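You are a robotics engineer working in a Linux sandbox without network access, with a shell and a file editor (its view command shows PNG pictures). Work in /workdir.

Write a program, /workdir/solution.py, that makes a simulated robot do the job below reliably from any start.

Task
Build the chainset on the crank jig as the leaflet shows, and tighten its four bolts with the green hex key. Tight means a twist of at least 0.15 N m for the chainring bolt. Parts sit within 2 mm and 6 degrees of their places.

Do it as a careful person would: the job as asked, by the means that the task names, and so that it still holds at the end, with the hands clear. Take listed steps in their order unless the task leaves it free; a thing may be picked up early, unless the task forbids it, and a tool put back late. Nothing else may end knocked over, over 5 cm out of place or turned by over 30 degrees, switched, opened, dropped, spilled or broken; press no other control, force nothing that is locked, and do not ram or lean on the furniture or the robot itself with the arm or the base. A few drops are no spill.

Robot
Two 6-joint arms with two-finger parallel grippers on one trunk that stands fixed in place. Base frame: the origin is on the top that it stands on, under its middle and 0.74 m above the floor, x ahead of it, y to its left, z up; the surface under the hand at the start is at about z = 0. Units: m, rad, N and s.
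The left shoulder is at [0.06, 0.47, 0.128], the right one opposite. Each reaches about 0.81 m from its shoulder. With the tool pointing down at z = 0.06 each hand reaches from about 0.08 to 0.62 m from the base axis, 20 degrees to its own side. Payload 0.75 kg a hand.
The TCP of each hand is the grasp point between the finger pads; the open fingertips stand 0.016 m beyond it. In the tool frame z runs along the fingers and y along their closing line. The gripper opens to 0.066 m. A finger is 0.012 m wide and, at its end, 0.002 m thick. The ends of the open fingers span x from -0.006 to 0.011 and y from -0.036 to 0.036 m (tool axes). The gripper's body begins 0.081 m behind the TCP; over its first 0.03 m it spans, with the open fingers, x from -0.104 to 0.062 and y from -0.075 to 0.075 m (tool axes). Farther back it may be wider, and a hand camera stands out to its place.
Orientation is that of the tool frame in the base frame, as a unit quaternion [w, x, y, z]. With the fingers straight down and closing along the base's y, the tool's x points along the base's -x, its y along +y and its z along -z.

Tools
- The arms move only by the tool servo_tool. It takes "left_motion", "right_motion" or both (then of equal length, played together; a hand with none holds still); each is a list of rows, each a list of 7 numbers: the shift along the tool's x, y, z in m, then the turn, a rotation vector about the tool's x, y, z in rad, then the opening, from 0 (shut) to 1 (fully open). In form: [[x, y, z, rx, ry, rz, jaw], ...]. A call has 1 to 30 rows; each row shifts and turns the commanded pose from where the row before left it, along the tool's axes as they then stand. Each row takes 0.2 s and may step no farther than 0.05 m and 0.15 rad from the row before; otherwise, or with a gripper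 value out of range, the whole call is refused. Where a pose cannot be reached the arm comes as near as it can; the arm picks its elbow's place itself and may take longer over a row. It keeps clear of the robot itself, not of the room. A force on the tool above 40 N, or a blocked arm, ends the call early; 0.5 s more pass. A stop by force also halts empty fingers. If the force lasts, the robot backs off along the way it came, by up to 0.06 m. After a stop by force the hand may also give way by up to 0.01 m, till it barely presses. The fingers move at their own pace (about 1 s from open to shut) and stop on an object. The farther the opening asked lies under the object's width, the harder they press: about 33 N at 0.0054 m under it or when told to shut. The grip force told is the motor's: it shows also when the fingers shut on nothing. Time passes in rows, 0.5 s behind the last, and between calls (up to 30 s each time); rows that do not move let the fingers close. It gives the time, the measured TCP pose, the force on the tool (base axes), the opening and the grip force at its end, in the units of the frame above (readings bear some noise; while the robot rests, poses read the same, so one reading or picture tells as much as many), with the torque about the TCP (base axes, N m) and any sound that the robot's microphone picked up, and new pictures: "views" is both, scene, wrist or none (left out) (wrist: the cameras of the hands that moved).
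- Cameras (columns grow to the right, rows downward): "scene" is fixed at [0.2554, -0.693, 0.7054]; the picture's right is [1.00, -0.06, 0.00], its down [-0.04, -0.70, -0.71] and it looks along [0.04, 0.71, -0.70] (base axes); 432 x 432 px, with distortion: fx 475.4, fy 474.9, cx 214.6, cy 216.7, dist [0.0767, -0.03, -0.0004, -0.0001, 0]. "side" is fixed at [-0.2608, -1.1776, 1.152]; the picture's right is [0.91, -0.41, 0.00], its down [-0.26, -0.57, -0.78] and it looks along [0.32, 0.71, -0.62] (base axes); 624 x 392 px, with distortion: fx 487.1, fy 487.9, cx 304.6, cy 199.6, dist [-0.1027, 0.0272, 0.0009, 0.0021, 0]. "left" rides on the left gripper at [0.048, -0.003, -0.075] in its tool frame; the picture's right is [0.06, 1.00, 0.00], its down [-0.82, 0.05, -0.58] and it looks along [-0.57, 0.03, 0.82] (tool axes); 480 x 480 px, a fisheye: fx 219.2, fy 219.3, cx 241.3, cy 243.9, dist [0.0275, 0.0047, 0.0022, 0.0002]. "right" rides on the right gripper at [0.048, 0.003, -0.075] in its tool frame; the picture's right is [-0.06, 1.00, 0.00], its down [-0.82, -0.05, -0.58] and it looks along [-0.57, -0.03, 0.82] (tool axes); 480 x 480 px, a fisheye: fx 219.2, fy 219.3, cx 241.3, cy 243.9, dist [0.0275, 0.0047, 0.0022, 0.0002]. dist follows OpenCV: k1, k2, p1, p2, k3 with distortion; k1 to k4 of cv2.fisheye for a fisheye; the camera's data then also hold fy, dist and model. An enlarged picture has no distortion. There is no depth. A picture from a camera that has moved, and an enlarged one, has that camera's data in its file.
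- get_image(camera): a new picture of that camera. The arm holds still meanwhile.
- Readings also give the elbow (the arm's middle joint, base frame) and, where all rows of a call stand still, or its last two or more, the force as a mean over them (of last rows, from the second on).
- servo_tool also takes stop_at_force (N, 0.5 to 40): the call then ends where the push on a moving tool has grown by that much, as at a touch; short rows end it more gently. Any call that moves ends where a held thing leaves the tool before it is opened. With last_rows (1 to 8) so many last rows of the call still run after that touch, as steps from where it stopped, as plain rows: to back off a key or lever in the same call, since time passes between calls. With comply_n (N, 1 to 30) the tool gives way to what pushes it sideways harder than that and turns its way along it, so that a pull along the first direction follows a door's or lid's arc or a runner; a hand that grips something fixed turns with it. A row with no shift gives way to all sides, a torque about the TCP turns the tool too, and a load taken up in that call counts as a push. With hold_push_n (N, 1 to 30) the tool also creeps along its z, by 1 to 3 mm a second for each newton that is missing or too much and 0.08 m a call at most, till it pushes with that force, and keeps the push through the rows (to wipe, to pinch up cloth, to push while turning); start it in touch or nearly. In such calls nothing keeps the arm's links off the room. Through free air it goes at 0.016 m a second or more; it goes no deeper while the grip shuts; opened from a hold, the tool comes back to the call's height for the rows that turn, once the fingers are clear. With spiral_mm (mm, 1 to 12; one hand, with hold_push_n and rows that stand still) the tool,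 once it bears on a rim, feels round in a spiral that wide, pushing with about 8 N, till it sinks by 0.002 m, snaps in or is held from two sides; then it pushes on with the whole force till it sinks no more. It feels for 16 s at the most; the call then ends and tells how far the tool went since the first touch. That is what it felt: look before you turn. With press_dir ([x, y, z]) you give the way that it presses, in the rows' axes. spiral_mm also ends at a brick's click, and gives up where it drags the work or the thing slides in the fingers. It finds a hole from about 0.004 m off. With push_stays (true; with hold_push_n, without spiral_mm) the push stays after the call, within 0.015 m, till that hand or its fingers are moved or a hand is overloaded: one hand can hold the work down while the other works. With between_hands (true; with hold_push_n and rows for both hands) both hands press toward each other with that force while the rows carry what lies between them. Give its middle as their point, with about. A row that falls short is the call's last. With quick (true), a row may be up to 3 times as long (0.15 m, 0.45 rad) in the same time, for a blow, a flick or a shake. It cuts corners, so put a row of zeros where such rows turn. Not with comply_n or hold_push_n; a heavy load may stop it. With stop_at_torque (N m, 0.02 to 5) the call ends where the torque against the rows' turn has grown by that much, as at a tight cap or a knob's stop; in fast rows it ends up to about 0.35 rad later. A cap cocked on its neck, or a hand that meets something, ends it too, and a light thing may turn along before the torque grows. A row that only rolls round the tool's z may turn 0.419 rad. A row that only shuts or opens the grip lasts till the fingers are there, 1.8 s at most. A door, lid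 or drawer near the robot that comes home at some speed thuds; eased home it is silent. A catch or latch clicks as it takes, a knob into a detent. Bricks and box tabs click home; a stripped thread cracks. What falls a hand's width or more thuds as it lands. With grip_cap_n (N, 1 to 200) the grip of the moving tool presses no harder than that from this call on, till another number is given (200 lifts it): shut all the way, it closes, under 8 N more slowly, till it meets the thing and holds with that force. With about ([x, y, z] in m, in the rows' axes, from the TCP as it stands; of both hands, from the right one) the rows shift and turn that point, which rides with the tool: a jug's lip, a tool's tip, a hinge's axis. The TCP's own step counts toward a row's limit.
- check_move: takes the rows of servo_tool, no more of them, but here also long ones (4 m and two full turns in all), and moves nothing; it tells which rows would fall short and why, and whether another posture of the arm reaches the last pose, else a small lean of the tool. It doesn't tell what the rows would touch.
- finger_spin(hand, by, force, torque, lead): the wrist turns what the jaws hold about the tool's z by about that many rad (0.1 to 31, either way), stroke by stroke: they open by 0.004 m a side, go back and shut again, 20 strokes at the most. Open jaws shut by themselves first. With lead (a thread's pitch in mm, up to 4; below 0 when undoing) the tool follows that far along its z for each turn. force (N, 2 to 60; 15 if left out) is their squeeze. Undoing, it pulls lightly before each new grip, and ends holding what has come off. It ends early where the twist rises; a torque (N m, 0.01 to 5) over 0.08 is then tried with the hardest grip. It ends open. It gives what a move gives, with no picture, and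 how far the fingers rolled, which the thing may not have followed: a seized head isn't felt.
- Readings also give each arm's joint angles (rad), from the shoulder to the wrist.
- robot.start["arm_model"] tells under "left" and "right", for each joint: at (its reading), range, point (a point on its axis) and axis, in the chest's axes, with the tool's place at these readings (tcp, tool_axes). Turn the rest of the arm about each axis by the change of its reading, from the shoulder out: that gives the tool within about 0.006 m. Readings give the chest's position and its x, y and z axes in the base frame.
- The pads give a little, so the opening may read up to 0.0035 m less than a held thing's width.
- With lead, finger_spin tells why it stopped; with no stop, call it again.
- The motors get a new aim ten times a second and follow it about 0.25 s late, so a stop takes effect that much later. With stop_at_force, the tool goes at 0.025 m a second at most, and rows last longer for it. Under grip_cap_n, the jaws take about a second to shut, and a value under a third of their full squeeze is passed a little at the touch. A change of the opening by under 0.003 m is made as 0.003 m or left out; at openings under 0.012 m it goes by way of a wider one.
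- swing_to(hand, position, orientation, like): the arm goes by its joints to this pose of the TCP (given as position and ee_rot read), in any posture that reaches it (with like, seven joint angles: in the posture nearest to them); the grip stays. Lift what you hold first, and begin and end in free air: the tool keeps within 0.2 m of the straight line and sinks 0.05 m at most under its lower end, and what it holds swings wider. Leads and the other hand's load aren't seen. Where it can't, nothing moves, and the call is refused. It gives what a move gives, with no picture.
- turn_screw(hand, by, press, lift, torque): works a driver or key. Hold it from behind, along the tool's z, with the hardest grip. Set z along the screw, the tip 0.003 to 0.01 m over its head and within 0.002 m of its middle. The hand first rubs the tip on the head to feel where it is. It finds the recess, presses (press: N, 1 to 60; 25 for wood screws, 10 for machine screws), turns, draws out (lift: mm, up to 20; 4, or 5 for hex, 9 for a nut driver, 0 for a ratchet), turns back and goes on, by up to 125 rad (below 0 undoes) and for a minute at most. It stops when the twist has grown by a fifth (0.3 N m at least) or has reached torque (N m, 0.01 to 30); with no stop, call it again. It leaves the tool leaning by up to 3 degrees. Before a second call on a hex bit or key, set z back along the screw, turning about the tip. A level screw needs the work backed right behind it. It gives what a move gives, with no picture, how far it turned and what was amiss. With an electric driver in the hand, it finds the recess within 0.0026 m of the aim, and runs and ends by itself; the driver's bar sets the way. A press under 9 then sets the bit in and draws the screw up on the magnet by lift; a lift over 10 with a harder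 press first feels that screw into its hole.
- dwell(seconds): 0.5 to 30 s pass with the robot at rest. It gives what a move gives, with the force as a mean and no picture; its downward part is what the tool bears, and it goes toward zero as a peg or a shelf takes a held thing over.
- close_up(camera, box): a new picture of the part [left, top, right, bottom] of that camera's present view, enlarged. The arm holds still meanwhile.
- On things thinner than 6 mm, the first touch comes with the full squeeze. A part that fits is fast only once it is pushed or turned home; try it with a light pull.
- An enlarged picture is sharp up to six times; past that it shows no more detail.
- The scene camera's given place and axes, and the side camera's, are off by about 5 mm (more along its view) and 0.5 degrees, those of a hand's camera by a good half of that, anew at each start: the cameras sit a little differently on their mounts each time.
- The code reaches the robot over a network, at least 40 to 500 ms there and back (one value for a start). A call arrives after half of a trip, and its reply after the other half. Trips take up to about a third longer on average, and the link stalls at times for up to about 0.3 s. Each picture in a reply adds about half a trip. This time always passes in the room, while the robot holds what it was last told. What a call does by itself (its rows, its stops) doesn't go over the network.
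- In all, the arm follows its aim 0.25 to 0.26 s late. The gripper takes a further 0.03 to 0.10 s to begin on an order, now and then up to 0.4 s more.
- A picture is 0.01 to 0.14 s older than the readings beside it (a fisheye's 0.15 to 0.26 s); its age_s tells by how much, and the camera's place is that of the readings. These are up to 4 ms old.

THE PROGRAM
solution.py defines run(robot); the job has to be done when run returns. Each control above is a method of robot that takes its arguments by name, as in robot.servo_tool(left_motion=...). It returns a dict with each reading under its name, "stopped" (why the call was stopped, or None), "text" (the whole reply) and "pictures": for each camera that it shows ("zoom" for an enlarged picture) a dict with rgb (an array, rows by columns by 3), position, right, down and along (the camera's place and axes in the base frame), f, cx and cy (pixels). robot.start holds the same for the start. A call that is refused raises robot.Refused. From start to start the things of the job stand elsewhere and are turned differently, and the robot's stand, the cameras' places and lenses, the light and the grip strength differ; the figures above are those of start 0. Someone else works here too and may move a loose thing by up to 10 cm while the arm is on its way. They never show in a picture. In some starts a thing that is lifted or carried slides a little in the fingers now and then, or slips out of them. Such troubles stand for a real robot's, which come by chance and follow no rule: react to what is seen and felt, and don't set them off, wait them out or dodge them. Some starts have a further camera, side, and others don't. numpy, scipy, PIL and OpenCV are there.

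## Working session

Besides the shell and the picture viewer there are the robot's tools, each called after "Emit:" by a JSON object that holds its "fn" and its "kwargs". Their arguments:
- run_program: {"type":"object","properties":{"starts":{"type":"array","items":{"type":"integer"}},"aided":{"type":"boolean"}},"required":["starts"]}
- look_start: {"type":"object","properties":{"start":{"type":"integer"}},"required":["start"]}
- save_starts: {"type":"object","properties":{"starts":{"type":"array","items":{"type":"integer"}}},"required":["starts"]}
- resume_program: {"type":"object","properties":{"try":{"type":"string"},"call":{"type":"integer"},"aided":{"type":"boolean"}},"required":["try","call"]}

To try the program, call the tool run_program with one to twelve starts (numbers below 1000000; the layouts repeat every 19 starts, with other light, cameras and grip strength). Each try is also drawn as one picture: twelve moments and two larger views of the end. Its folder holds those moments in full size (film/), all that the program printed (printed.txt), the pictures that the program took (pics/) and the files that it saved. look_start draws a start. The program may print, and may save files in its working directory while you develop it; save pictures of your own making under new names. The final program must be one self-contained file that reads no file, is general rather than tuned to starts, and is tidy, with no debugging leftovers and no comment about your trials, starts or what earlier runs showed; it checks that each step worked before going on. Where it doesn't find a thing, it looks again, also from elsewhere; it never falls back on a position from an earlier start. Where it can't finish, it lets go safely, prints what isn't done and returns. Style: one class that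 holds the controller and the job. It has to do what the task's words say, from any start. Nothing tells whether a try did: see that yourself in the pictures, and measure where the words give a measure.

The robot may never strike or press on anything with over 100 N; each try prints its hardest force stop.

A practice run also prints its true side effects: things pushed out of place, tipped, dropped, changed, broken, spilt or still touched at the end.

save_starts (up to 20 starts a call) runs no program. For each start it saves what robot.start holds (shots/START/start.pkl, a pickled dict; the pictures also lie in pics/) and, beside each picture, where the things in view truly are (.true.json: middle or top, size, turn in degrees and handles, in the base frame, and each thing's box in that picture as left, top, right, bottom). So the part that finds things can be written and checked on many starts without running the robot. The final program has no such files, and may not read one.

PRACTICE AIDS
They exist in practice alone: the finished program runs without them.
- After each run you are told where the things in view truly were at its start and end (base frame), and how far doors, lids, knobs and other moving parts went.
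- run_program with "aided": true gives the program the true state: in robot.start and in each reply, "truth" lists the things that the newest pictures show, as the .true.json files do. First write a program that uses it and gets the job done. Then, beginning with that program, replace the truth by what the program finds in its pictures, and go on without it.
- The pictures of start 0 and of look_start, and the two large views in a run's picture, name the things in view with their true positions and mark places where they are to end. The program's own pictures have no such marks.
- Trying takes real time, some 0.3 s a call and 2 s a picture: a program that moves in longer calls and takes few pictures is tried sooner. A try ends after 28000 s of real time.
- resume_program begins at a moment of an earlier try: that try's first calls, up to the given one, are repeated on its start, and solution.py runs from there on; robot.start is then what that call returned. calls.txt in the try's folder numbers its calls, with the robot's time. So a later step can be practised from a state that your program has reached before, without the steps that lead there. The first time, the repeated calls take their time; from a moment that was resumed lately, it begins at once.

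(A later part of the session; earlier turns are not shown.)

```bash
cd /workdir && sed -n 105,170p src/b_parts.py; sed -n 1,10p src/c_vision.py; cat src/d_arm.py
```

```text
MIDDLES = {'crank': (50, 0, 6), **dict.fromkeys(RIMS, (0, 0, 1.5)), 'spacer': (0, 0, 2.5), 'bolt': (0, 0, 11),
           'key': (0, 0, 60)}
# How each part can rest on a level surface, and the yaws (in degrees) that tell its looks apart.
RESTS = {'crank': [(at(-50), range(0, 360, 4))],
         **dict.fromkeys(RIMS, [(at(), range(0, 90, 5))]),
         'spacer': [(frame((0, 0, 8.25 * np.sin(tilt * DEG)), EY * tilt * DEG), range(0, 360, 15 if tilt else 360))
                    for tilt in (0, 30, 60, 90)],
         'bolt': [(frame((-11, 0, BOLT_RADIUS), EY * np.pi / 2), range(0, 360, 10)),
                  (frame((-10.4, 0, 2.8), EY * 71 * DEG), range(0, 360, 10)), (frame(18 * EZ, EX * np.pi), [0])],
         'key': [(frame((-60, 0, 3.2), EY * 87 * DEG), range(0, 360, 4))]}


def kind_of(name):
    return name.rstrip('0123456789')


def seats_of(kind, post=None):
    """The poses, alike by the part's symmetry, in which it belongs, each with a cost."""
    if kind not in STACK:
        return [(JIG_HUB if kind == 'crank' else KEY_STAND, 0)]
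    if post is None:
        return [(JIG_HUB @ at(z=STACK[kind], yaw=k * np.pi / 2), 3 * bool(k)) for k in range(4)]
    return [(JIG_HUB @ at(*POSTS[post], STACK[kind], yaw * DEG), 0) for yaw in range(0, 360, 10)]


def holds(kind, pose):
    """Where a part at this pose can be pinched: point, closing direction, width, depths of the tips, and cost."""
    if kind in ROUND:
        upright = abs(pose[2, 2]) > 0.93
        ways = [polar(1, a * DEG) for a in range(0, 180, 15)] if upright else [np.cross(EZ, pose[:3, 2])]
        if kind == 'spacer':
            return [(apply(pose, MIDDLES[kind]), way, 16.5, (3.3, 2.3), 0) for way in ways]
        if upright:
            return [(apply(pose, (0, 0, BOLT_SHANK + 4)), way, 13, (5, 3.5), 0) for way in ways]
        across = [(apply(pose, (0, 0, BOLT_SHANK + up)), apply(at(yaw=skew * DEG), ways[0]), 13, (5, 3.5), cost)
                  for up, skew, cost in ((4, 0, 0), (0.5, 0, 1.2), (4, 24, 2.5), (4, -24, 2.5))]
        return across + [(apply(pose, (0, 0, 9)) + aside * unit(ways[0]), pose[:3, 2], 18, (4, 2), 1.5 + abs(aside) / 4)
                         for aside in (0, 2.5, -2.5)]
    if kind == 'crank':
        found = [((x, 0, 6), EY, 22.5, (8, 5.5), abs(x - 56) / 30) for x in (56, 70, 85)]
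    else:
        inner, outer = RIMS[kind]
        found = [((*polar((inner + outer) / 2, a * DEG), 1.5), (*polar(1, a * DEG), 0), outer - inner, (4, 2), 0.6)
                 for a in np.ravel(np.arange(0, 360, 90)[:, None] + RIM_SPOTS[kind])]
        if kind != 'small':
            found += [((*polar(45, a), 1.5), (*polar(1, a + np.pi / 2), 0), 19, (4, 2), 0) for a in POST_ANGLES]
    return [(apply(pose, point), pose[:3, :3] @ closing, *rest) for point, closing, *rest in found]


def grip_of(kind, pose, tool):
    """A part's pose in the tool's frame once the fingers have squared it up.

    A round part is taken as turned with its x axis away from the wrist.
    """
    grip = inv(tool) @ pose
    if kind == 'spacer' and grip[2, 2] > 0:
        grip = grip @ frame(5 * EZ, EX * np.pi)
    if kind == 'bolt' and abs(grip[1, 2]) < 0.7:
        head = apply(grip, (0, 0, BOLT_SHANK + 4))
        grip = frame(head, np.cross(grip[:3, 2], unit(grip[:3, 2] * (1, 0, 1)))) @ frame(-head) @ grip
    if kind in ROUND:
        grip = grip @ at(yaw=bearing(inv(grip)[:2, :3] @ (0.1, 0, 1)))
    return grip


# ---------------------------------------------------------------- pictures

def view_of(picture):
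    """A picture with its lens, the place that it is read to have, and its colour gradients."""
    pose = np.eye(4)
    axes = np.stack([picture[k] for k in ('right', 'down', 'along')], 1)
    pose[:3, :3] = Rotation.from_matrix(axes).as_matrix()
    pose[:3, 3] = np.array(picture['position']) * 1000
    rgb = np.asarray(picture['rgb'])
    smooth = cv2.GaussianBlur(rgb.astype(np.float32), (0, 0), 1.0)
# ---------------------------------------------------------------- arms

SHOULDER = {'left': np.array([60.0, 470.0, 128.0]), 'right': np.array([60.0, -470.0, 128.0])}
MIRROR = {'left': np.array([-1, 1, 1, -1, 1, -1]), 'right': np.ones(6)}
FULL_OPENING, ELBOW_LEFTMOST = 66.0, 490.0
UPPER_ARM, FOREARM, HAND = (59.55, 300.0), 300.0, 199.7
JOINT_LOW = np.array([-3.054, -1.815, 0.20, -3.054, -1.832, -3.054])
JOINT_HIGH = np.array([3.054, 1.221, 3.106, 3.054, 2.199, 3.054])
JOINT_AXES = np.array([EZ, EY, EY, EX, EY, EX])
LINKS = [np.eye(4), frame((UPPER_ARM[0], 0, UPPER_ARM[1]), (0, -np.pi / 2, 0)), at(FOREARM), np.eye(4), np.eye(4),
         frame((HAND, 0, 0), (0, np.pi / 2, 0))]
FOREARM_POINTS = np.array(list(itertools.product(np.linspace(0, FOREARM, 11), (-22, 22), (-22, 22))))
HAND_BALLS = np.array([(x, side * y, z, radius) for side in (1, -1) for x, y, z, radius in (
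    (0, 0, -163, 44), (-110, 26, -120, 0), (63, 10, -94, 0), (0, 39, -79, 41), (0, 38, -33, 25), (2, 32, -3, 15))])


def chain(side, joints):
    """The frames that the six joints turn, and the tool's."""
    pose, frames = frame(SHOULDER[side]), []
    for axis, angle, link in zip(JOINT_AXES, joints, LINKS):
        frames.append(pose @ frame(turn=axis * angle))
        pose = frames[-1] @ link
    return frames + [pose]


def forward(side, joints):
    return chain(side, joints)[-1]


def jacobian(side, joints):
    """Shift of the TCP and turn of the tool (base axes) for each joint."""
    *frames, tool = chain(side, joints)
    axes = np.array([f[:3, :3] @ axis for f, axis in zip(frames, JOINT_AXES)])
    return np.c_[np.cross(axes, tool[:3, 3] - np.array(frames)[:, :3, 3]), axes].T


def backward(side, tool):
    """Joint angles (elbow up, wrist bent down) for a tool pose, or None where it is too far."""
    wrist = tool[:3, 3] - HAND * tool[:3, 2] - SHOULDER[side]
    upper, span = np.hypot(*UPPER_ARM), norm(wrist)
    if not 120 < span < upper + FOREARM:
        return None
    slant = np.arctan2(*UPPER_ARM)
    lift = np.arccos((upper ** 2 + span ** 2 - FOREARM ** 2) / (2 * upper * span))
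    bend = np.pi - np.arccos((upper ** 2 + FOREARM ** 2 - span ** 2) / (2 * upper * FOREARM))
    joints = [np.arctan2(wrist[1], wrist[0]), np.arccos(wrist[2] / span) - lift - slant, bend + slant]
    forearm = frame(turn=EZ * joints[0]) @ frame(turn=EY * (joints[1] + joints[2] - np.pi / 2))
    m = forearm[:3, :3].T @ tool[:3, :3] @ LINKS[-1][:3, :3].T
    return np.array(joints + [np.arctan2(m[1, 0], -m[2, 0]), np.arccos(np.clip(m[0, 0], -1, 1)),
                              np.arctan2(m[0, 1], m[0, 2])])


def elbow_reach(joints):
    return UPPER_ARM[0] * np.cos(joints[1]) + UPPER_ARM[1] * np.sin(joints[1])


def leeway(side, joints):
    """How far the joints stay from their ends and from a stretched elbow or wrist (negative: out of reach)."""
    if joints is None:
        return -1.0
    elbow = SHOULDER[side][1] + np.sin(joints[0]) * elbow_reach(joints)
    return min((joints - JOINT_LOW).min(), (JOINT_HIGH - joints).min(), joints[2] - 0.4, joints[4] - 0.2,
               (ELBOW_LEFTMOST - elbow) / 100)


def own_gap(joints, tool):
    """The room to spare between the hand and its own arm's foot and upper arm, for a pose taken from the shoulder.

    A margin is kept everywhere but just over the table, where things have to be fetched.
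    """
    points, upper = apply(tool, HAND_BALLS[:, :3]), np.r_[polar(np.sin(joints[1]), joints[0]), np.cos(joints[1])]
    beside = points - np.outer(np.clip(points @ upper, 0, UPPER_ARM[1]), upper)
    corner = np.c_[np.abs(points[:, :2]), points[:, 2]] - (43, 43, -71)
    gaps = np.array([norm(beside) - 48, norm(corner) - 54, norm(points + 98 * EZ) - 104]) - HAND_BALLS[:, 3]
    return gaps.min() - np.clip(tool[2, 3] + 83, -8, 20)


def passable(path):
    return all(joints is not None for joints in path)


def lead(joints, way):
    """How far the motors' aims lie from joints that are moving each way: by their friction, and by their sag."""
    lever = elbow_reach(joints) + 0.5 * FOREARM * np.sin(joints[1] + joints[2])
    return 1e-3 * (np.array([2.4, 8.2 + 0.0385 * lever, 7.3, 3.4, 3.8, 3.5]) * way - [0, 6.2 + 0.0535 * lever, 6, 0, 0, 0])


def hand_pose(point, heading, lean=0.0):
    """Tool pose at a point: its camera faces along `heading`, and its wrist leans that way by `lean`."""
    return at(*point, heading) @ frame(turn=(0, np.pi + lean, 0))


def adjoint(pose):
    """Carries a small shift and turn out of a frame that has this pose."""
    turn = pose[:3, :3]
    return np.block([[turn, np.cross(pose[:3, 3], turn.T).T], [np.zeros((3, 3)), turn]])


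def read_pose(reply, side):
    w, *vector = reply[side + '_ee_rot']
    return frame(np.array(reply[side + '_position']) * 1000, Rotation.from_quat([*vector, w]).as_rotvec())


def read_joints(reply, side):
    """The joint readings, sharpened by the finer reading of the tool's place."""
    joints = np.delete(reply[side + '_joint angles'], 2) * MIRROR[side]
    read, reckoned = read_pose(reply, side), forward(side, joints)
    miss = np.r_[read[:3, 3] - reckoned[:3, 3], six_of(read @ inv(reckoned))[3:]]
    trust = np.repeat([1 / 0.1, 1 / 0.001], 3)
    rows = np.vstack([jacobian(side, joints) * trust[:, None], np.eye(6) / 0.0006])
    return joints + np.linalg.lstsq(rows, np.r_[miss * trust, np.zeros(6)], rcond=None)[0]


# ---------------------------------------------------------------- hands (in the tool's frame)

TIP_Z, TIP_MIDDLE, TIP_HALF = 15.55, 3.2, 4.96
PADS = at(TIP_MIDDLE, 0, TIP_Z - 3)
HAND_BOXES = [((-22, 24), (-76, 76), (-105, -79)), ((-110, -30), (-24, 24), (-140, -88)),
              ((-32, 32), (-35, 35), (-225, -105)), ((24, 63), (-12, 12), (-88, -63))]
HAND_POINTS = np.vstack([list(itertools.product(*(np.linspace(*span, int(np.ptp(span) / 18) + 2) for span in box)))
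                         for box in HAND_BOXES])
# The leans (in degrees) at which a part may be pinched, each with a cost.
LEANS = {**dict.fromkeys(LARGE, {0: 0, 15: 0.4, -15: 0.4, 25: 0.6, 35: 0.9, -30: 0.9}),
         'spacer': {30: 0, 35: 0.1, 38: 0.2, 20: 0.25, 10: 0.5, 0: 0.75, -45: 1, -55: 1, 50: 1.2},
         'bolt': {0: 0, 15: 0.1, -15: 0.1, 30: 0.2, -45: 0.2, -38: 0.3, -30: 0.5, 37: 0.5, 45: 1, 54: 1}}


def finger_section(back):
    """The spans in x and y of a finger, so far behind its tip; y counts from the half opening."""
    return ((TIP_MIDDLE - TIP_HALF - 0.345 * back, TIP_MIDDLE + TIP_HALF + 0.189 * back),
            (0.096 * back - 0.09, 1.5 + 0.465 * back))


def both_fingers(points, opening):
    return [(np.array(points) + EY * opening / 2) * (1, side, 1) for side in (1, -1)]


@functools.lru_cache(64)
def finger_points(opening):
    points = [(x, y, TIP_Z - back) for back in (0, 2, 5, 9, 14, 20, 27, 35, 44, 54, 65, 78)
              for x, y in itertools.product(*(np.linspace(*span, n) for span, n in zip(finger_section(back), (5, 3))))]
    return np.vstack(both_fingers(points + list(itertools.product([31], (5, 17, 29), (-44, -60))), opening))


def finger_outline(opening):
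    """The fingers' edges that their own camera sees against the bench."""
    ((far, near), (inner, outer)), ((far_up, near_up), (inner_up, outer_up)) = finger_section(0), finger_section(34)
    edges = [((far + 0.5, inner, TIP_Z), (near - 0.5, inner, TIP_Z)), ((far, inner, TIP_Z), (far_up, inner_up, TIP_Z - 34)),
             ((near, outer, TIP_Z), (near_up, outer_up, TIP_Z - 34))]
    return Record(name='fingers', shape=wires(np.vstack(both_fingers(edges, opening)), 0.7), pose=np.eye(4))


def finger_shade(opening, pad=0.8):
    """What the hand hides from a camera."""
    wedge = [(x, y, TIP_Z - back) for back in (-pad, 72)
             for x, y in itertools.product(*(np.add(span, (-pad, pad)) for span in finger_section(back)))]
    wedge += list(itertools.product((-27, 22), (7, 34), [-80]))
    knuckle = [(x, y, z) for x, z in ((19, -36), (30, -45), (32, -54), (29, -62), (19, -64)) for y in (4, 30)]
    hulls = both_fingers(wedge, opening) + both_fingers(knuckle, opening)
    hulls += [list(itertools.product(*box)) for box in HAND_BOXES[:3]]
    return Record(name='hand', shape=shape([], hulls), pose=np.eye(4))


def pinch_pose(point, heading, lean, depth):
    """The tool's pose with the middle of its pads at a point and the lowest corner of its tips `depth` below."""
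    back = max(0.3, (depth - TIP_HALF * abs(np.sin(lean))) / np.cos(lean))
    aside = np.sign(lean) * max(0.0, TIP_HALF - (depth - back * np.cos(lean)) / max(abs(np.sin(lean)), 1e-6))
    return hand_pose(point, heading, lean) @ at(aside - TIP_MIDDLE, 0, back - TIP_Z)


def way_out(tool):
    """The way that open fingers leave what lies between them."""
    return EZ if abs(tool[2, 1]) < 0.7 else -tool[:3, 2]


def pinches(kind, pose, from_top=False):
    """The ways to take a part at this pose: the tool's pose, the width between the fingers, and a cost.

    The key is taken by an end of its handle or, `from_top`, in line with its shaft.
    """
    if kind == 'key' and from_top:
        return [(pose @ at(z=KEY_LENGTH - 3, yaw=yaw * DEG) @ frame(turn=EX * np.pi), 16, 0) for yaw in (90, -90)]
    if kind == 'key':
        return [(pose @ at(yaw=end) @ at(0, 26, KEY_LENGTH - KEY_HANDLE / 2, slant * DEG) @ frame(turn=EX * np.pi / 2)
                 @ at(yaw=np.pi * (slant > 0)) @ at(-TIP_MIDDLE, 0, 4.5 - TIP_Z), KEY_HANDLE, abs(slant) / 100)
                for end, slant in itertools.product((0, np.pi), range(-90, 91, 10)) if abs(slant) >= 20]
    found = []
    for point, closing, width, depths, extra in holds(kind, pose):
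        for flip, (lean, cost), depth in itertools.product((1, -1), LEANS[kind].items(), depths):
            tool = pinch_pose(point, bearing(closing) + flip * np.pi / 2, lean * DEG, depth)
            unseen = kind in LARGE and (inv(tool) @ pose)[0, 3] < -15
            found.append((tool, width, extra + cost + 0.4 * (depths[0] - depth) + 2 * unseen))
    return found


# ---------------------------------------------------------------- room on the bench

MAP_CORNER, MAP_SIZE = np.array([-700, -600]), np.array([1400, 1100])
LEAFLET_FOOT, LEAFLET_HALF = 172, 330


def terrain(pieces):
    """Heights of all that stands on the bench, a cell to the millimetre, widened by each of several margins."""
    x, y = (np.arange(size) + corner for size, corner in zip(MAP_SIZE, MAP_CORNER))
    heights = np.outer(np.clip(2.2 * (y - LEAFLET_FOOT), 0, 280), np.abs(x) < LEAFLET_HALF).astype(np.float32)
    patches = []
    for p in pieces:
        for solid in p.shape.solids:
            rings = [[apply(p.pose, np.c_[o, np.full(len(o), z)]) for o in solid.outlines]
                     for z in (solid.low[2], solid.high[2])]
            corners = np.vstack(rings[0] + rings[1])
            flat = abs(p.pose[2, 2]) > 0.9
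            outlines = rings[1] if flat else [cv2.convexHull(corners[:, :2].astype(np.float32))[:, 0]]
            patches.append((corners[:, 2].max(), [o[:, :2] for o in outlines]))
    drawn = np.zeros_like(heights)
    for top, outlines in sorted(patches, key=lambda patch: patch[0]):
        cv2.fillPoly(drawn, [np.rint((o - MAP_CORNER) * 16).astype(np.int32) for o in outlines], float(top), shift=4)
    heights = np.maximum(heights, drawn)
    return {margin: (cv2.erode if margin < 0 else cv2.dilate)(
        heights, cv2.getStructuringElement(cv2.MORPH_ELLIPSE, (2 * abs(margin) + 1,) * 2)) for margin in (-3, 0, 2, 4, 10)}


def height_at(heights, points):
    cells = np.clip(np.rint(np.asarray(points)[..., :2] - MAP_CORNER).astype(int), 0, MAP_SIZE - 1)
    return heights[cells[..., 1], cells[..., 0]]


def draped(heights, grid):
    return np.dstack([grid[..., :2], height_at(heights, grid)])


def headroom(heights, points):
    return (points[:, 2] - height_at(heights, points)).min()


def crowding(ground, tool, fingers):
    """A cost for how near the hand comes to other things; infinite where it would do more than brush them."""
    body, points = headroom(ground[10], apply(tool, HAND_POINTS)), apply(tool, fingers)
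    if body < 5 or min(headroom(ground[-3], points), headroom(ground[0], points[fingers[:, 2] == TIP_Z])) < -0.5:
        return np.inf
    return max(0, 15 - body) / 10 + sum(cost for margin, cost in ((0, 6), (2, 1.5), (4, 0.5))
                                        if headroom(ground[margin], points) < -0.5)
```

```bash
cd /workdir && cat src/e_core.py src/f_look.py
```

```text
# ---------------------------------------------------------------- the robot's ways

# How far a joint lands from where it is sent.
SCATTER = np.array([1.2, 3.0, 2.5, 2.2, 2.5, 2.2]) * 1e-3
# Likely errors: of the board's place, then for each arm of its foot, its joint readings and its camera's mount.
ARM_ERRORS = np.r_[1.5, 1.5, 2, [0.004] * 3, 0.012, 0.02, 0.025, 0.04, 0.045, 0.045, [3] * 3, [0.006] * 3]
ERRORS = np.r_[9, 9, 3, 0.003, 0.003, 0.014, ARM_ERRORS, ARM_ERRORS]
# The board lies loose, and a touch may shove it.
SHOVE = np.diag(np.r_[4, 4, 0, 0, 0, 0.012, np.zeros(36)] ** 2)
SLACK = np.diag(np.repeat([0.5, 0.003], 3) ** 2)
GRIP_DOUBT = np.diag([1.2, 0.7, 1.2, 0.025, 0.04, 0.025]) ** 2
CREEP = np.diag([0.3, 0.2, 0.3, 0.004, 0.01, 0.004]) ** 2
SLIP = np.diag([4, 1, 4, 0.04, 0.25, 0.04]) ** 2
SURE = 0.35
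SHOULDER_ONLY = np.eye(6)[1]
PARKED = {'left': hand_pose((380, 390, 220), 0), 'right': hand_pose((340, -400, 240), 0)}

# For each kind of part: the points at which it is threaded on, how deep, from what heights it may be let fall home,
# how closely it is aimed (level, height, tilt, yaw), how far from its seat (level, height) it may seem once it is
# there, by what share a picture may err about its distance, and how much of its outline a picture has to show.
FITS = {'crank': Record(bores=[(0, 0, 0), (CRANK_LENGTH, 0, 0)], entry=13, drops=(0, 3), aim=(0.9, 2, 0.014, 0.008),
                        off=(2, 2.3), fuzz=0.006, sure=SURE),
        **{kind: Record(bores=np.c_[POSTS, np.zeros(4)], entry=POST_TOP - STACK[kind], drops=drops,
                        aim=(0.6, 1.5, 0.02, 0.008), off=(1.7, high), fuzz=0.003, sure=SURE)
           for kind, drops, high in (('guard', (0, 3, 6), 2.3), ('big', (0, 2, 4), 2.3), ('small', (0, 0.7), 1.4))},
        'spacer': Record(bores=[(0, 0, 0)], entry=7, drops=(0, 1, 2.5), aim=(0.6, 1.5, 0.035, 0.1),
                         off=(3, 4.5), fuzz=0.012, sure=SURE),
        'bolt': Record(bores=[(0, 0, 0)], entry=2, drops=(0,), aim=(0.6, 1.5, 0.035, 0.1),
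                       off=(2.5, 9), fuzz=0.07, sure=0.26),
        'key': Record(bores=[(0, 0, 0)], entry=35, drops=(0,), aim=(0.6, 1.5, 0.025, 0.1),
                      off=(4, 6), fuzz=0.012, sure=SURE)}
ORDER = [('crank', None), ('guard', None), ('big', None), ('spacer0', 1), ('spacer1', 2), ('spacer2', 0), ('spacer3', 3),
         ('small', None)]
BOLTS = {f'bolt{post}': post for post in (0, 2, 3, 1)}
TIGHT = 0.48


class ChainsetBuilder:
    """Both arms, what is known of the bench (in the board's frame), and the job.

    A step that goes amiss raises RuntimeError; `persist` then clears the hands and takes it up again.
    """

    def __init__(self, robot):
        self.robot = robot
        self.arms = {}
        for k, side in enumerate(SHOULDER):
            lens, read = view_of(robot.start['pictures'][side]), read_pose(robot.start, side)
            self.arms[side] = Record(side=side, slot=np.arange(18) + 6 + 18 * k, lens=lens, mount=inv(read) @ lens.read,
                                     command=read, jaw=FULL_OPENING, lag=np.zeros(6),
                                     trim=np.zeros(6), blur=SLACK, held=None, grip=None, doubt=GRIP_DOUBT, watching=False)
        self.note(robot.start)
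        self.base = np.eye(4)
        self.errors, self.error_cov = np.zeros(len(ERRORS)), np.diag(ERRORS ** 2)
        self.sightings, self.earlier = [], (self.errors, np.diag(ERRORS ** -2.0))
        self.places = {'board': np.eye(4), **STANDS, 'key': KEY_STAND, **{f'spacer{k}': PEGS[k] for k in range(4)}}
        self.lost, self.seated, self.fumbles, self.phantoms, self.leniency = {}, set(), [], [], 0.0

    # ------------------------------------------------------------ where the hands truly are

    def note(self, reply):
        for side, arm in self.arms.items():
            arm.joints = read_joints(reply, side)
            arm.opening = reply[side + '_opening'] * 1000
            arm.force, arm.torque = norm(reply[side + '_contact_force']), reply[side + '_moment'][2]
        return reply

    def other(self, arm):
        return self.arms['left' if arm.side == 'right' else 'right']

    def holder(self, name):
        return next((arm for arm in self.arms.values() if arm.held == name), None)

    def drives_key(self, arm):
        """Whether the hand holds the key in line with its shaft."""
        return arm.held == 'key' and arm.grip[2, 2] < -0.7

    def foot(self, arm):
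        """The arm's frame at its shoulder."""
        return nudge(self.errors[:6]) @ self.base @ frame(SHOULDER[arm.side]) @ nudge(self.errors[arm.slot[:6]])

    def eye(self, arm):
        """The camera's pose in the tool's frame."""
        return arm.mount @ nudge(self.errors[arm.slot[12:]])

    def links(self, arm, joints):
        root = self.foot(arm) @ frame(-SHOULDER[arm.side])
        return [root @ link for link in chain(arm.side, joints + self.errors[arm.slot[6:12]])]

    def tool(self, arm, joints=None):
        return trimmed(self.links(arm, arm.joints if joints is None else joints)[-1], arm.trim)

    def trim_to(self, arm, tool):
        """Notes that the tool truly has this pose, beyond what the known errors explain."""
        foreseen = self.links(arm, arm.joints)[-1]
        arm.trim = np.r_[(tool - foreseen)[:3, 3], six_of(tool @ inv(foreseen))[3:]]

    def joints_for(self, arm, tool):
        """The joint readings at which the tool truly has this pose, or None."""
        joints = backward(arm.side, frame(SHOULDER[arm.side]) @ inv(self.foot(arm)) @ trimmed(tool, -arm.trim))
        return None if joints is None else wrap(joints - self.errors[arm.slot[6:12]])

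    def foresee(self, arm, joints):
        """The camera's pose at these readings (with None: in the tool's frame), and how the errors move it."""
        camera, slopes = self.eye(arm), np.zeros((6, len(ERRORS)))
        slopes[:, arm.slot[12:]] = np.eye(6)
        if joints is not None:
            *links, tool = self.links(arm, joints)
            camera = tool @ camera
            slopes[:, :6] = adjoint(inv(camera))
            slopes[:, arm.slot[:6]] = adjoint(inv(camera) @ self.foot(arm))
            for column, link, axis in zip(arm.slot[6:12], inv(camera) @ np.array(links), JOINT_AXES):
                slopes[:, column] = np.r_[np.cross(link[:3, 3], link[:3, :3] @ axis), link[:3, :3] @ axis]
        return camera, slopes

    def surprise(self, sighting, error_cov):
        """How a sighting differs from what is foreseen, how the errors change that, and how unlikely it is."""
        camera, slopes = self.foresee(sighting.arm, sighting.joints)
        miss, rows = sighting.scale @ six_of(inv(camera) @ sighting.pose), sighting.scale @ slopes
        return miss, rows, miss @ np.linalg.solve(np.eye(6) + rows @ error_cov @ rows.T, miss)

    def learn(self, arm, joints, guess, prior, found, slack):
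        """Adds what a picture told of the camera's pose, and finds the errors that explain all pictures best."""
        step, noise = evidence(found, prior)
        new = Record(arm=arm, joints=joints, pose=guess @ inv(nudge(step)),
                     scale=np.linalg.inv(np.linalg.cholesky(noise + slack)))
        if self.surprise(new, self.error_cov)[2] > 4 * self.surprise(new, self.error_cov + SHOVE)[2] + 14:
            self.error_cov = self.error_cov + SHOVE
            self.sightings, self.earlier = [], (self.errors, np.linalg.inv(self.error_cov))
        alike = [s for s in self.sightings if s.arm is arm and joints is not None and s.joints is not None
                 and np.abs(s.joints - joints).max() < 0.05]
        self.sightings = [s for s in self.sightings if not any(s is other for other in alike[1:])] + [new]
        for _ in range(3 if len(self.sightings) < 20 else 1):
            normal, pull = self.earlier[1].copy(), self.earlier[1] @ (self.earlier[0] - self.errors)
            for miss, rows, doubt in [self.surprise(sighting, self.error_cov) for sighting in self.sightings]:
                normal += rows.T @ rows / (1 + doubt / 25)
                pull += rows.T @ miss / (1 + doubt / 25)
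            self.error_cov = np.linalg.inv(normal)
            self.errors = self.errors + self.error_cov @ pull

    # ------------------------------------------------------------ looking

    def bench(self, without=()):
        return [piece(name, pose) for name, pose in self.places.items() if name not in without]

    def fixtures(self):
        """The robot's own parts that stand on the table."""
        return [piece('mast', at(*self.base[:2, 3]))] + [piece('foot', at(*self.foot(arm)[:2, 3]))
                                                         for arm in self.arms.values()]

    def hands(self):
        """Both hands and their loads."""
        return [p for arm in self.arms.values()
                for p in shifted([finger_shade(arm.opening)] + ([piece(arm.held, arm.grip)] if arm.held else []),
                                 self.tool(arm))]

    def screens(self, name=None):
        """All that can hide the named part."""
        return [p for p in self.hands() + self.bench() if p.name != name]

    def camera(self, arm):
        return self.tool(arm) @ self.eye(arm)

    def blur_at(self, arm, pose):
        """The doubt about the camera's pose, as a covariance in another frame."""
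        carry = adjoint(inv(pose) @ self.camera(arm))
        return carry @ arm.blur @ carry.T

    def sees(self, arm, tool, points, margin):
        """Which points the hand's camera has in view, past its fingers, when the tool has this pose."""
        points = apply(inv(tool @ self.eye(arm)), points)
        hidden = hidden_by(shifted([finger_shade(arm.opening)], inv(self.eye(arm))), points)
        return (norm(project(arm.lens, points) - arm.lens.centre) < arm.lens.size[0] / 2 - margin) & ~hidden

    def photo(self, arm, points, pad):
        """A close-up, by the hand's camera, of those of the points that the fingers leave in sight."""
        points = np.atleast_2d(points)
        shown = self.sees(arm, self.tool(arm), points, 30)
        points = apply(inv(self.camera(arm)), points[shown] if shown.any() else points)
        pixels = project(arm.lens, points)
        half = int(np.clip(np.ptp(pixels, axis=0).max() / 2 + arm.lens.f[0] * np.arctan(pad / norm(points).min()), 38, 140))
        middle = (pixels.min(0) + pixels.max(0) - arm.lens.size) / 2
        column, row = (arm.lens.size / 2 + unit(middle) * min(norm(middle), 232 - half)).astype(int).tolist()
        reply = self.robot.close_up(camera=arm.side, box=[column - half, row - half, column + half, row + half])
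        return view_of(reply['pictures']['zoom'])

    def take_bearings(self, arm, view, unsure=(), bent=False):
        """Tells from the known things in a picture where the camera is; an arm `bent` by a touch teaches nothing."""
        camera, slopes = self.camera(arm), self.foresee(arm, arm.joints)[1]
        arm.blur = 2 * (slopes @ self.error_cov @ slopes.T + SLACK * (5 if bent else 1))
        known = shifted(self.bench(unsure), inv(camera))
        screens = shifted(self.hands() + [p for p in self.bench() if p.name in unsure], inv(camera))
        found = match(view, known, screens, np.eye(4), arm.blur)
        for wide in [arm.blur + 10 * SLACK + times * slopes @ SHOVE @ slopes.T for times in (1, 16)]:
            if found.score < 0.42 and found.count > 150:
                again = match(view, known, screens, np.eye(4), wide)
                if again.score > max(found.score + 0.12, 0.34):
                    found, arm.blur = again, wide
        if found.score < 0.3 or found.count < 40:
            return False
        if not bent:
            self.learn(arm, arm.joints, camera, arm.blur, found, SLACK)
        self.trim_to(arm, camera @ inv(found.motion) @ inv(self.eye(arm)))
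        arm.blur = np.linalg.inv(np.linalg.inv(4 * found.cov) + np.linalg.inv(arm.blur))
        return True

    def study_fingers(self, arm):
        """Tells from the fingers' outline how the camera sits on the hand."""
        view = self.photo(arm, apply(self.tool(arm), (0, 0, 0)), arm.opening + 12)
        mount = arm.slot[12:]
        prior = 2 * self.error_cov[np.ix_(mount, mount)] + SLACK
        found = match(view, shifted([finger_outline(arm.opening)], inv(self.eye(arm))), [], np.eye(4), prior)
        if found.score > 0.6:
            self.learn(arm, None, self.eye(arm), prior, found, 0.02 * SLACK)
            arm.trim = np.zeros(6)
        return found.score > 0.6

    def find_board(self, pictures):
        """Tells from the fixed cameras' pictures where the robot stands from the board."""
        kit, trials = self.bench(), []
        for view in [view_of(picture) for name, picture in pictures.items() if name not in self.arms]:
            yaws = [at(yaw=yaw * DEG) for yaw in range(0, 360, 2)]
            for score, pose in sweep(view, view.read, kit, [], level_grid((350, 0, 18), 560, 4), yaws, 1):
                seen = inv(view.read) @ pose
                found = match(view, shifted(kit, seen), [], seen, np.diag([8, 8, 6, 0.01, 0.01, 0.025]) ** 2)
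                trials.append((score + found.score, pose @ nudge(found.step)))
        score, pose = max(trials, key=lambda trial: trial[0], default=(0, np.eye(4)))
        self.base = inv(at(*pose[:2, 3], 0, bearing(pose[:, 0])))
        return score > 0.42

    def measure(self, arm, view, name, guess, spread):
        """The pose of a part near a guess, and how well the picture bears it out."""
        back, pivot = inv(self.camera(arm)), frame(apply(guess, MIDDLES[kind_of(name)]))
        prior = np.diag(np.square(spread)) + self.blur_at(arm, pivot)
        found = match(view, [piece(name, back @ guess)], shifted(self.screens(name), back), back @ pivot, prior)
        return inv(back) @ found.motion @ back @ guess, found.score

    def identify(self, arm, view, name, point, span):
        """As `measure`, for a part that rests in any way within `span` of a point."""
        kind, camera, heights = kind_of(name), self.camera(arm), self.ground([name])[0]
        levels, cell, spread = (2, 20, 42, 62), 2.2, (3, 3, 8, 0.08, 0.08, 0.05)
        if kind in ROUND:
            levels, areas = np.unique(height_at(heights, level_grid(point, 16, 1)), return_counts=True)
            levels, cell, spread = levels[(areas > 170) & (levels < 80)], 0.4, (0.4, 0.4, 0.2, 0.02, 0.02, 0.06)
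        trials = []
        for level in levels:
            ray = camera[:3, 3] - point
            grid = level_grid(point + ray * (level + 5 - point[2]) / ray[2], span + 30 * cell, cell)
            poses = [at(z=level, yaw=yaw * DEG) @ rest for rest, yaws in RESTS[kind] for yaw in yaws]
            for score, pose in sweep(view, camera, [piece(name, np.eye(4))], self.screens(name), grid, poses, 4):
                under = height_at(heights, circle(4.5, apply(pose, MIDDLES[kind])[:2]))
                if kind not in ROUND or np.mean(under == level) > 0.25:
                    trials.append((score, pose))
        found = [(None, 0.0)]
        for score, pose in sorted(trials, key=lambda trial: -trial[0])[:4]:
            pose, fit = self.measure(arm, view, name, pose, spread)
            if kind == 'bolt':
                fit = (score + fit) / 2 - 0.08 * (pose[2, 2] < -0.9)
            elif kind == 'spacer':
                fit *= np.clip(2 * abs(pose[:3, 2] @ unit((camera - pose)[:3, 3])) - 0.5, 0, 1)
            elif kind == 'key':
                fit *= is_green(view, apply(inv(camera) @ pose, np.linspace((0, -25, 93), (0, 25, 93), 11)))
            empty = sum(norm(apply(pose, MIDDLES[kind]) - spot) < 6 for spot in self.phantoms)
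            found.append((pose, fit - (0.1 * bool(empty) if kind == 'bolt' else 0.25 * empty)))
        return max(found, key=lambda trial: trial[1])

    def at_hand(self, points):
        """Which points lie on the part of the bench from which things can be taken."""
        feet = np.min([norm(points[..., :2] - self.foot(arm)[:2, 3]) for arm in self.arms.values()], 0)
        ahead = apply(inv(self.base), points)[..., 0]
        return (points[..., 2] < 76) & (points[..., 1] < LEAFLET_FOOT) & (ahead > 30) & (feet > 112)

    def in_sight(self, arm, view, points):
        """Which points of the bench a picture shows."""
        back = inv(self.camera(arm))
        shown = in_picture(view, apply(back, points)) & self.at_hand(points)
        shown[shown] = self.sees(arm, self.tool(arm), points[shown], 35)
        shown[shown] = ~hidden_by(shifted(self.screens() + self.fixtures(), back), apply(back, points[shown]), 1.5)
        return shown

    def suspects(self, arm, view, name, spot, heights):
        """Points round a spot at which a wide picture, and close-ups of its specks, seem to show such a part."""
        trials = []
        if kind_of(name) in ROUND:
            grid, eye = draped(heights, level_grid(spot, 260, 1.5)), self.camera(arm)
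            for row, col in specks(view, apply(inv(eye), grid), grid[..., 2], self.in_sight(arm, view, grid))[:6]:
                ray = eye[:3, 3] - grid[row, col]
                point = grid[row, col] + 5 * ray / ray[2]
                trials.append(self.identify(arm, self.photo(arm, point, 24), name, point, 10))
        else:
            trials.append(self.identify(arm, view, name, spot, 150))
        return [apply(pose, MIDDLES[kind_of(name)]) for pose, score in sorted(trials, key=lambda trial: -trial[1])
                if score > SURE - self.leniency / 2]

    def search(self, names):
        """Looks from one place after another, the likeliest first, for these parts of one kind; true if it finds all."""
        missing, heights = list(names), terrain(self.bench())[0]
        centre, spread = (self.lost[names[0]], 50) if names[0] in self.lost else (RACK, 220)
        cells = draped(self.ground()[0], level_grid((0, 0, 0), 520, 8))
        unseen = self.at_hand(cells) * (1 + (norm(cells - centre) / spread) ** 2 / 4) ** -2
        for roll in (0, 1, -1) * 4:
            likely = cv2.GaussianBlur(unseen, (0, 0), 8, borderType=cv2.BORDER_CONSTANT)
            spot = cells[np.unravel_index(likely.argmax(), likely.shape)]
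            arm = self.hover(spot, 280, roll)
            view = self.photo(arm, spot, 220)
            self.take_bearings(arm, view)
            unseen *= np.where(self.in_sight(arm, view, cells), 0.15, 1 - 0.5 * (norm(cells - spot) < 90))
            for point in self.suspects(arm, view, missing[0], spot, heights):
                small = kind_of(missing[0]) in ROUND
                arm = self.hover(point, 190 if small else 240, roll)
                view = self.photo(arm, point, 40 if small else 130)
                self.take_bearings(arm, view)
                pose, score = self.identify(arm, view, missing[0], point, 12 if small else 50)
                if score > SURE + 0.06 - self.leniency:
                    self.places[missing.pop(0)], self.leniency = pose, 0.0
                if not missing:
                    return True
            self.leniency = min(self.leniency + 0.004, 0.1)
        return False

    def lose(self, name, pose):
        """Notes that a part is no longer where it was thought to be."""
        self.places.pop(name, None)
        self.seated.discard(name)
        self.lost[name] = apply(pose, MIDDLES[kind_of(name)])

    def look_at(self, arm, name, pose):
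        view = self.photo(arm, outline(name, pose), 28)
        self.take_bearings(arm, view, [name])
        return view

    def check_place(self, arm, name, spread):
        """Looks at a part where it should lie, and notes where it does."""
        guess, kind = self.places[name], kind_of(name)
        view = self.look_at(arm, name, guess)
        if kind == 'bolt' and name not in self.seated:
            pose, score = self.identify(arm, view, name, apply(guess, MIDDLES[kind]), 2.5 * spread[0])
        else:
            pose, score = self.measure(arm, view, name, guess, spread)
        if score < FITS[kind].sure:
            self.lose(name, guess)
            raise RuntimeError(f'{name} is no longer where it was')
        self.places[name] = pose

    def check_seat(self, arm, name, seat):
        """Looks whether a part sits in its seat; if not, it counts as lost, or as lying where it is seen."""
        fit, self.places[name] = FITS[kind_of(name)], seat
        pose, score = self.measure(arm, self.look_at(arm, name, seat), name, seat, (0.6, 0.6, 2, 0.02, 0.02, 0.015))
        miss = np.abs(apply(inv(seat) @ pose, fit.bores) - fit.bores)
        if score < fit.sure:
            del self.places[name]
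        elif norm(miss[:, :2]).max() < fit.off[0] and miss[:, 2].max() < fit.off[1]:
            self.seated.add(name)
        else:
            self.places[name] = pose
        return name in self.seated

    def measure_grip(self, arm, viewer, view):
        """Corrects how the held part is thought to lie in the fingers by a picture of either hand's camera."""
        fit, back, pads = FITS[kind_of(arm.held)], inv(self.camera(viewer)), self.tool(arm) @ PADS
        screens = shifted(self.bench() + shifted([finger_shade(arm.opening + 2.5)], self.tool(arm)), back)
        ray, doubt, trials = inv(back @ pads)[:3, 3], arm.doubt + CREEP, []
        fuzz = block_diag(np.outer(ray, ray), 6 * (np.eye(3) - np.outer(unit(ray), unit(ray)))) * fit.fuzz ** 2
        own_blur, other_blur = (self.blur_at(either, pads) * (viewer is not arm) for either in (arm, viewer))
        for swing, widen in [(0, 0)] + [(swing, 0.6) for swing in (0, 0.35, -0.35, 0.7, -0.7, 1.1, -1.1)]:
            if swing and (viewer is not arm or max(trial[0] for trial in trials) > fit.sure + 0.03):
                break
            prior = doubt + own_blur + other_blur + 0.5 * GRIP_DOUBT + widen * SLIP + 0.05 * fuzz
            guess = back @ pads @ frame(turn=EY * swing) @ inv(PADS) @ arm.grip
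            found = match(view, [piece(arm.held, guess)], screens, back @ pads, prior)
            trials.append((found.score - 0.05 * widen - 0.03 * abs(swing), swing, *evidence(found, prior)))
        score, swing, step, noise = max(trials, key=lambda trial: trial[0])
        if score > fit.sure - 0.04:
            step, noise = six_of(nudge(step) @ frame(turn=EY * swing)), noise + fuzz + own_blur + other_blur
            if arm.held == 'key' and viewer is not arm:
                # Of the key's dark shaft a view from the side tells only how it lies across that view.
                across = np.outer(*[np.cross(EZ, unit(ray * (1, 1, 0)))] * 2)
                noise += block_diag(1e3 * (np.eye(3) - across), across)
            doubt = doubt + SLIP * np.clip(step @ np.linalg.solve(doubt + noise, step) / 14 - 1, 0, 4)
            pull = np.linalg.solve(doubt + noise, step)
            arm.grip = PADS @ nudge(doubt @ pull) @ inv(PADS) @ arm.grip
            self.trim_to(arm, pads @ nudge(own_blur @ pull) @ inv(PADS))
            arm.doubt = doubt - doubt @ np.linalg.solve(doubt + noise, doubt)
        elif viewer is arm and kind_of(arm.held) not in ROUND:
            raise RuntimeError(f'{arm.held} is not to be seen in the fingers')

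    def measure_handle(self, arm, view):
        """Corrects how far the key stands out of the fingers that hold it from above, by their own camera's picture."""
        back, prior = inv(self.eye(arm)), np.diag([3.2, 0.9, 3.2, 0.035, 0.08, 0.035]) ** 2
        screens = shifted([finger_shade(arm.opening + 2.5)], back)
        found = match(view, [piece('key', back @ arm.grip)], screens, back @ PADS, prior)
        if found.score > 0.45:
            arm.grip = at(z=found.step[2] * (1 if abs(found.step[2]) > 2.5 else 0.35)) @ arm.grip

    def check_load(self, arm, below, bent=False):
        """Looks at the held part and the pose below that it is to have; gives the pose that it has."""
        if arm.opening < 4:
            raise RuntimeError(f'{arm.held} has left the fingers')
        trim, watcher = arm.trim, self.other(arm)
        if self.drives_key(arm):
            view = self.photo(arm, below[:3, 3], 60)
            self.measure_handle(arm, view)
        else:
            view = self.photo(arm, np.vstack([outline(arm.held, p) for p in (self.tool(arm) @ arm.grip, below)]), 16)
            self.measure_grip(arm, arm, view)
        self.take_bearings(arm, view, bent=bent)
        if watcher.watching:
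            view = self.photo(watcher, apply(self.tool(arm) @ arm.grip, [(0, 0, -12), (0, 0, 14)]), 24)
            tool = self.tool(arm)
            if self.take_bearings(watcher, view):
                self.trim_to(arm, tool)
                self.measure_grip(arm, watcher, view)
        pose = self.tool(arm) @ arm.grip
        if bent:
            arm.trim = trim
        return pose
```

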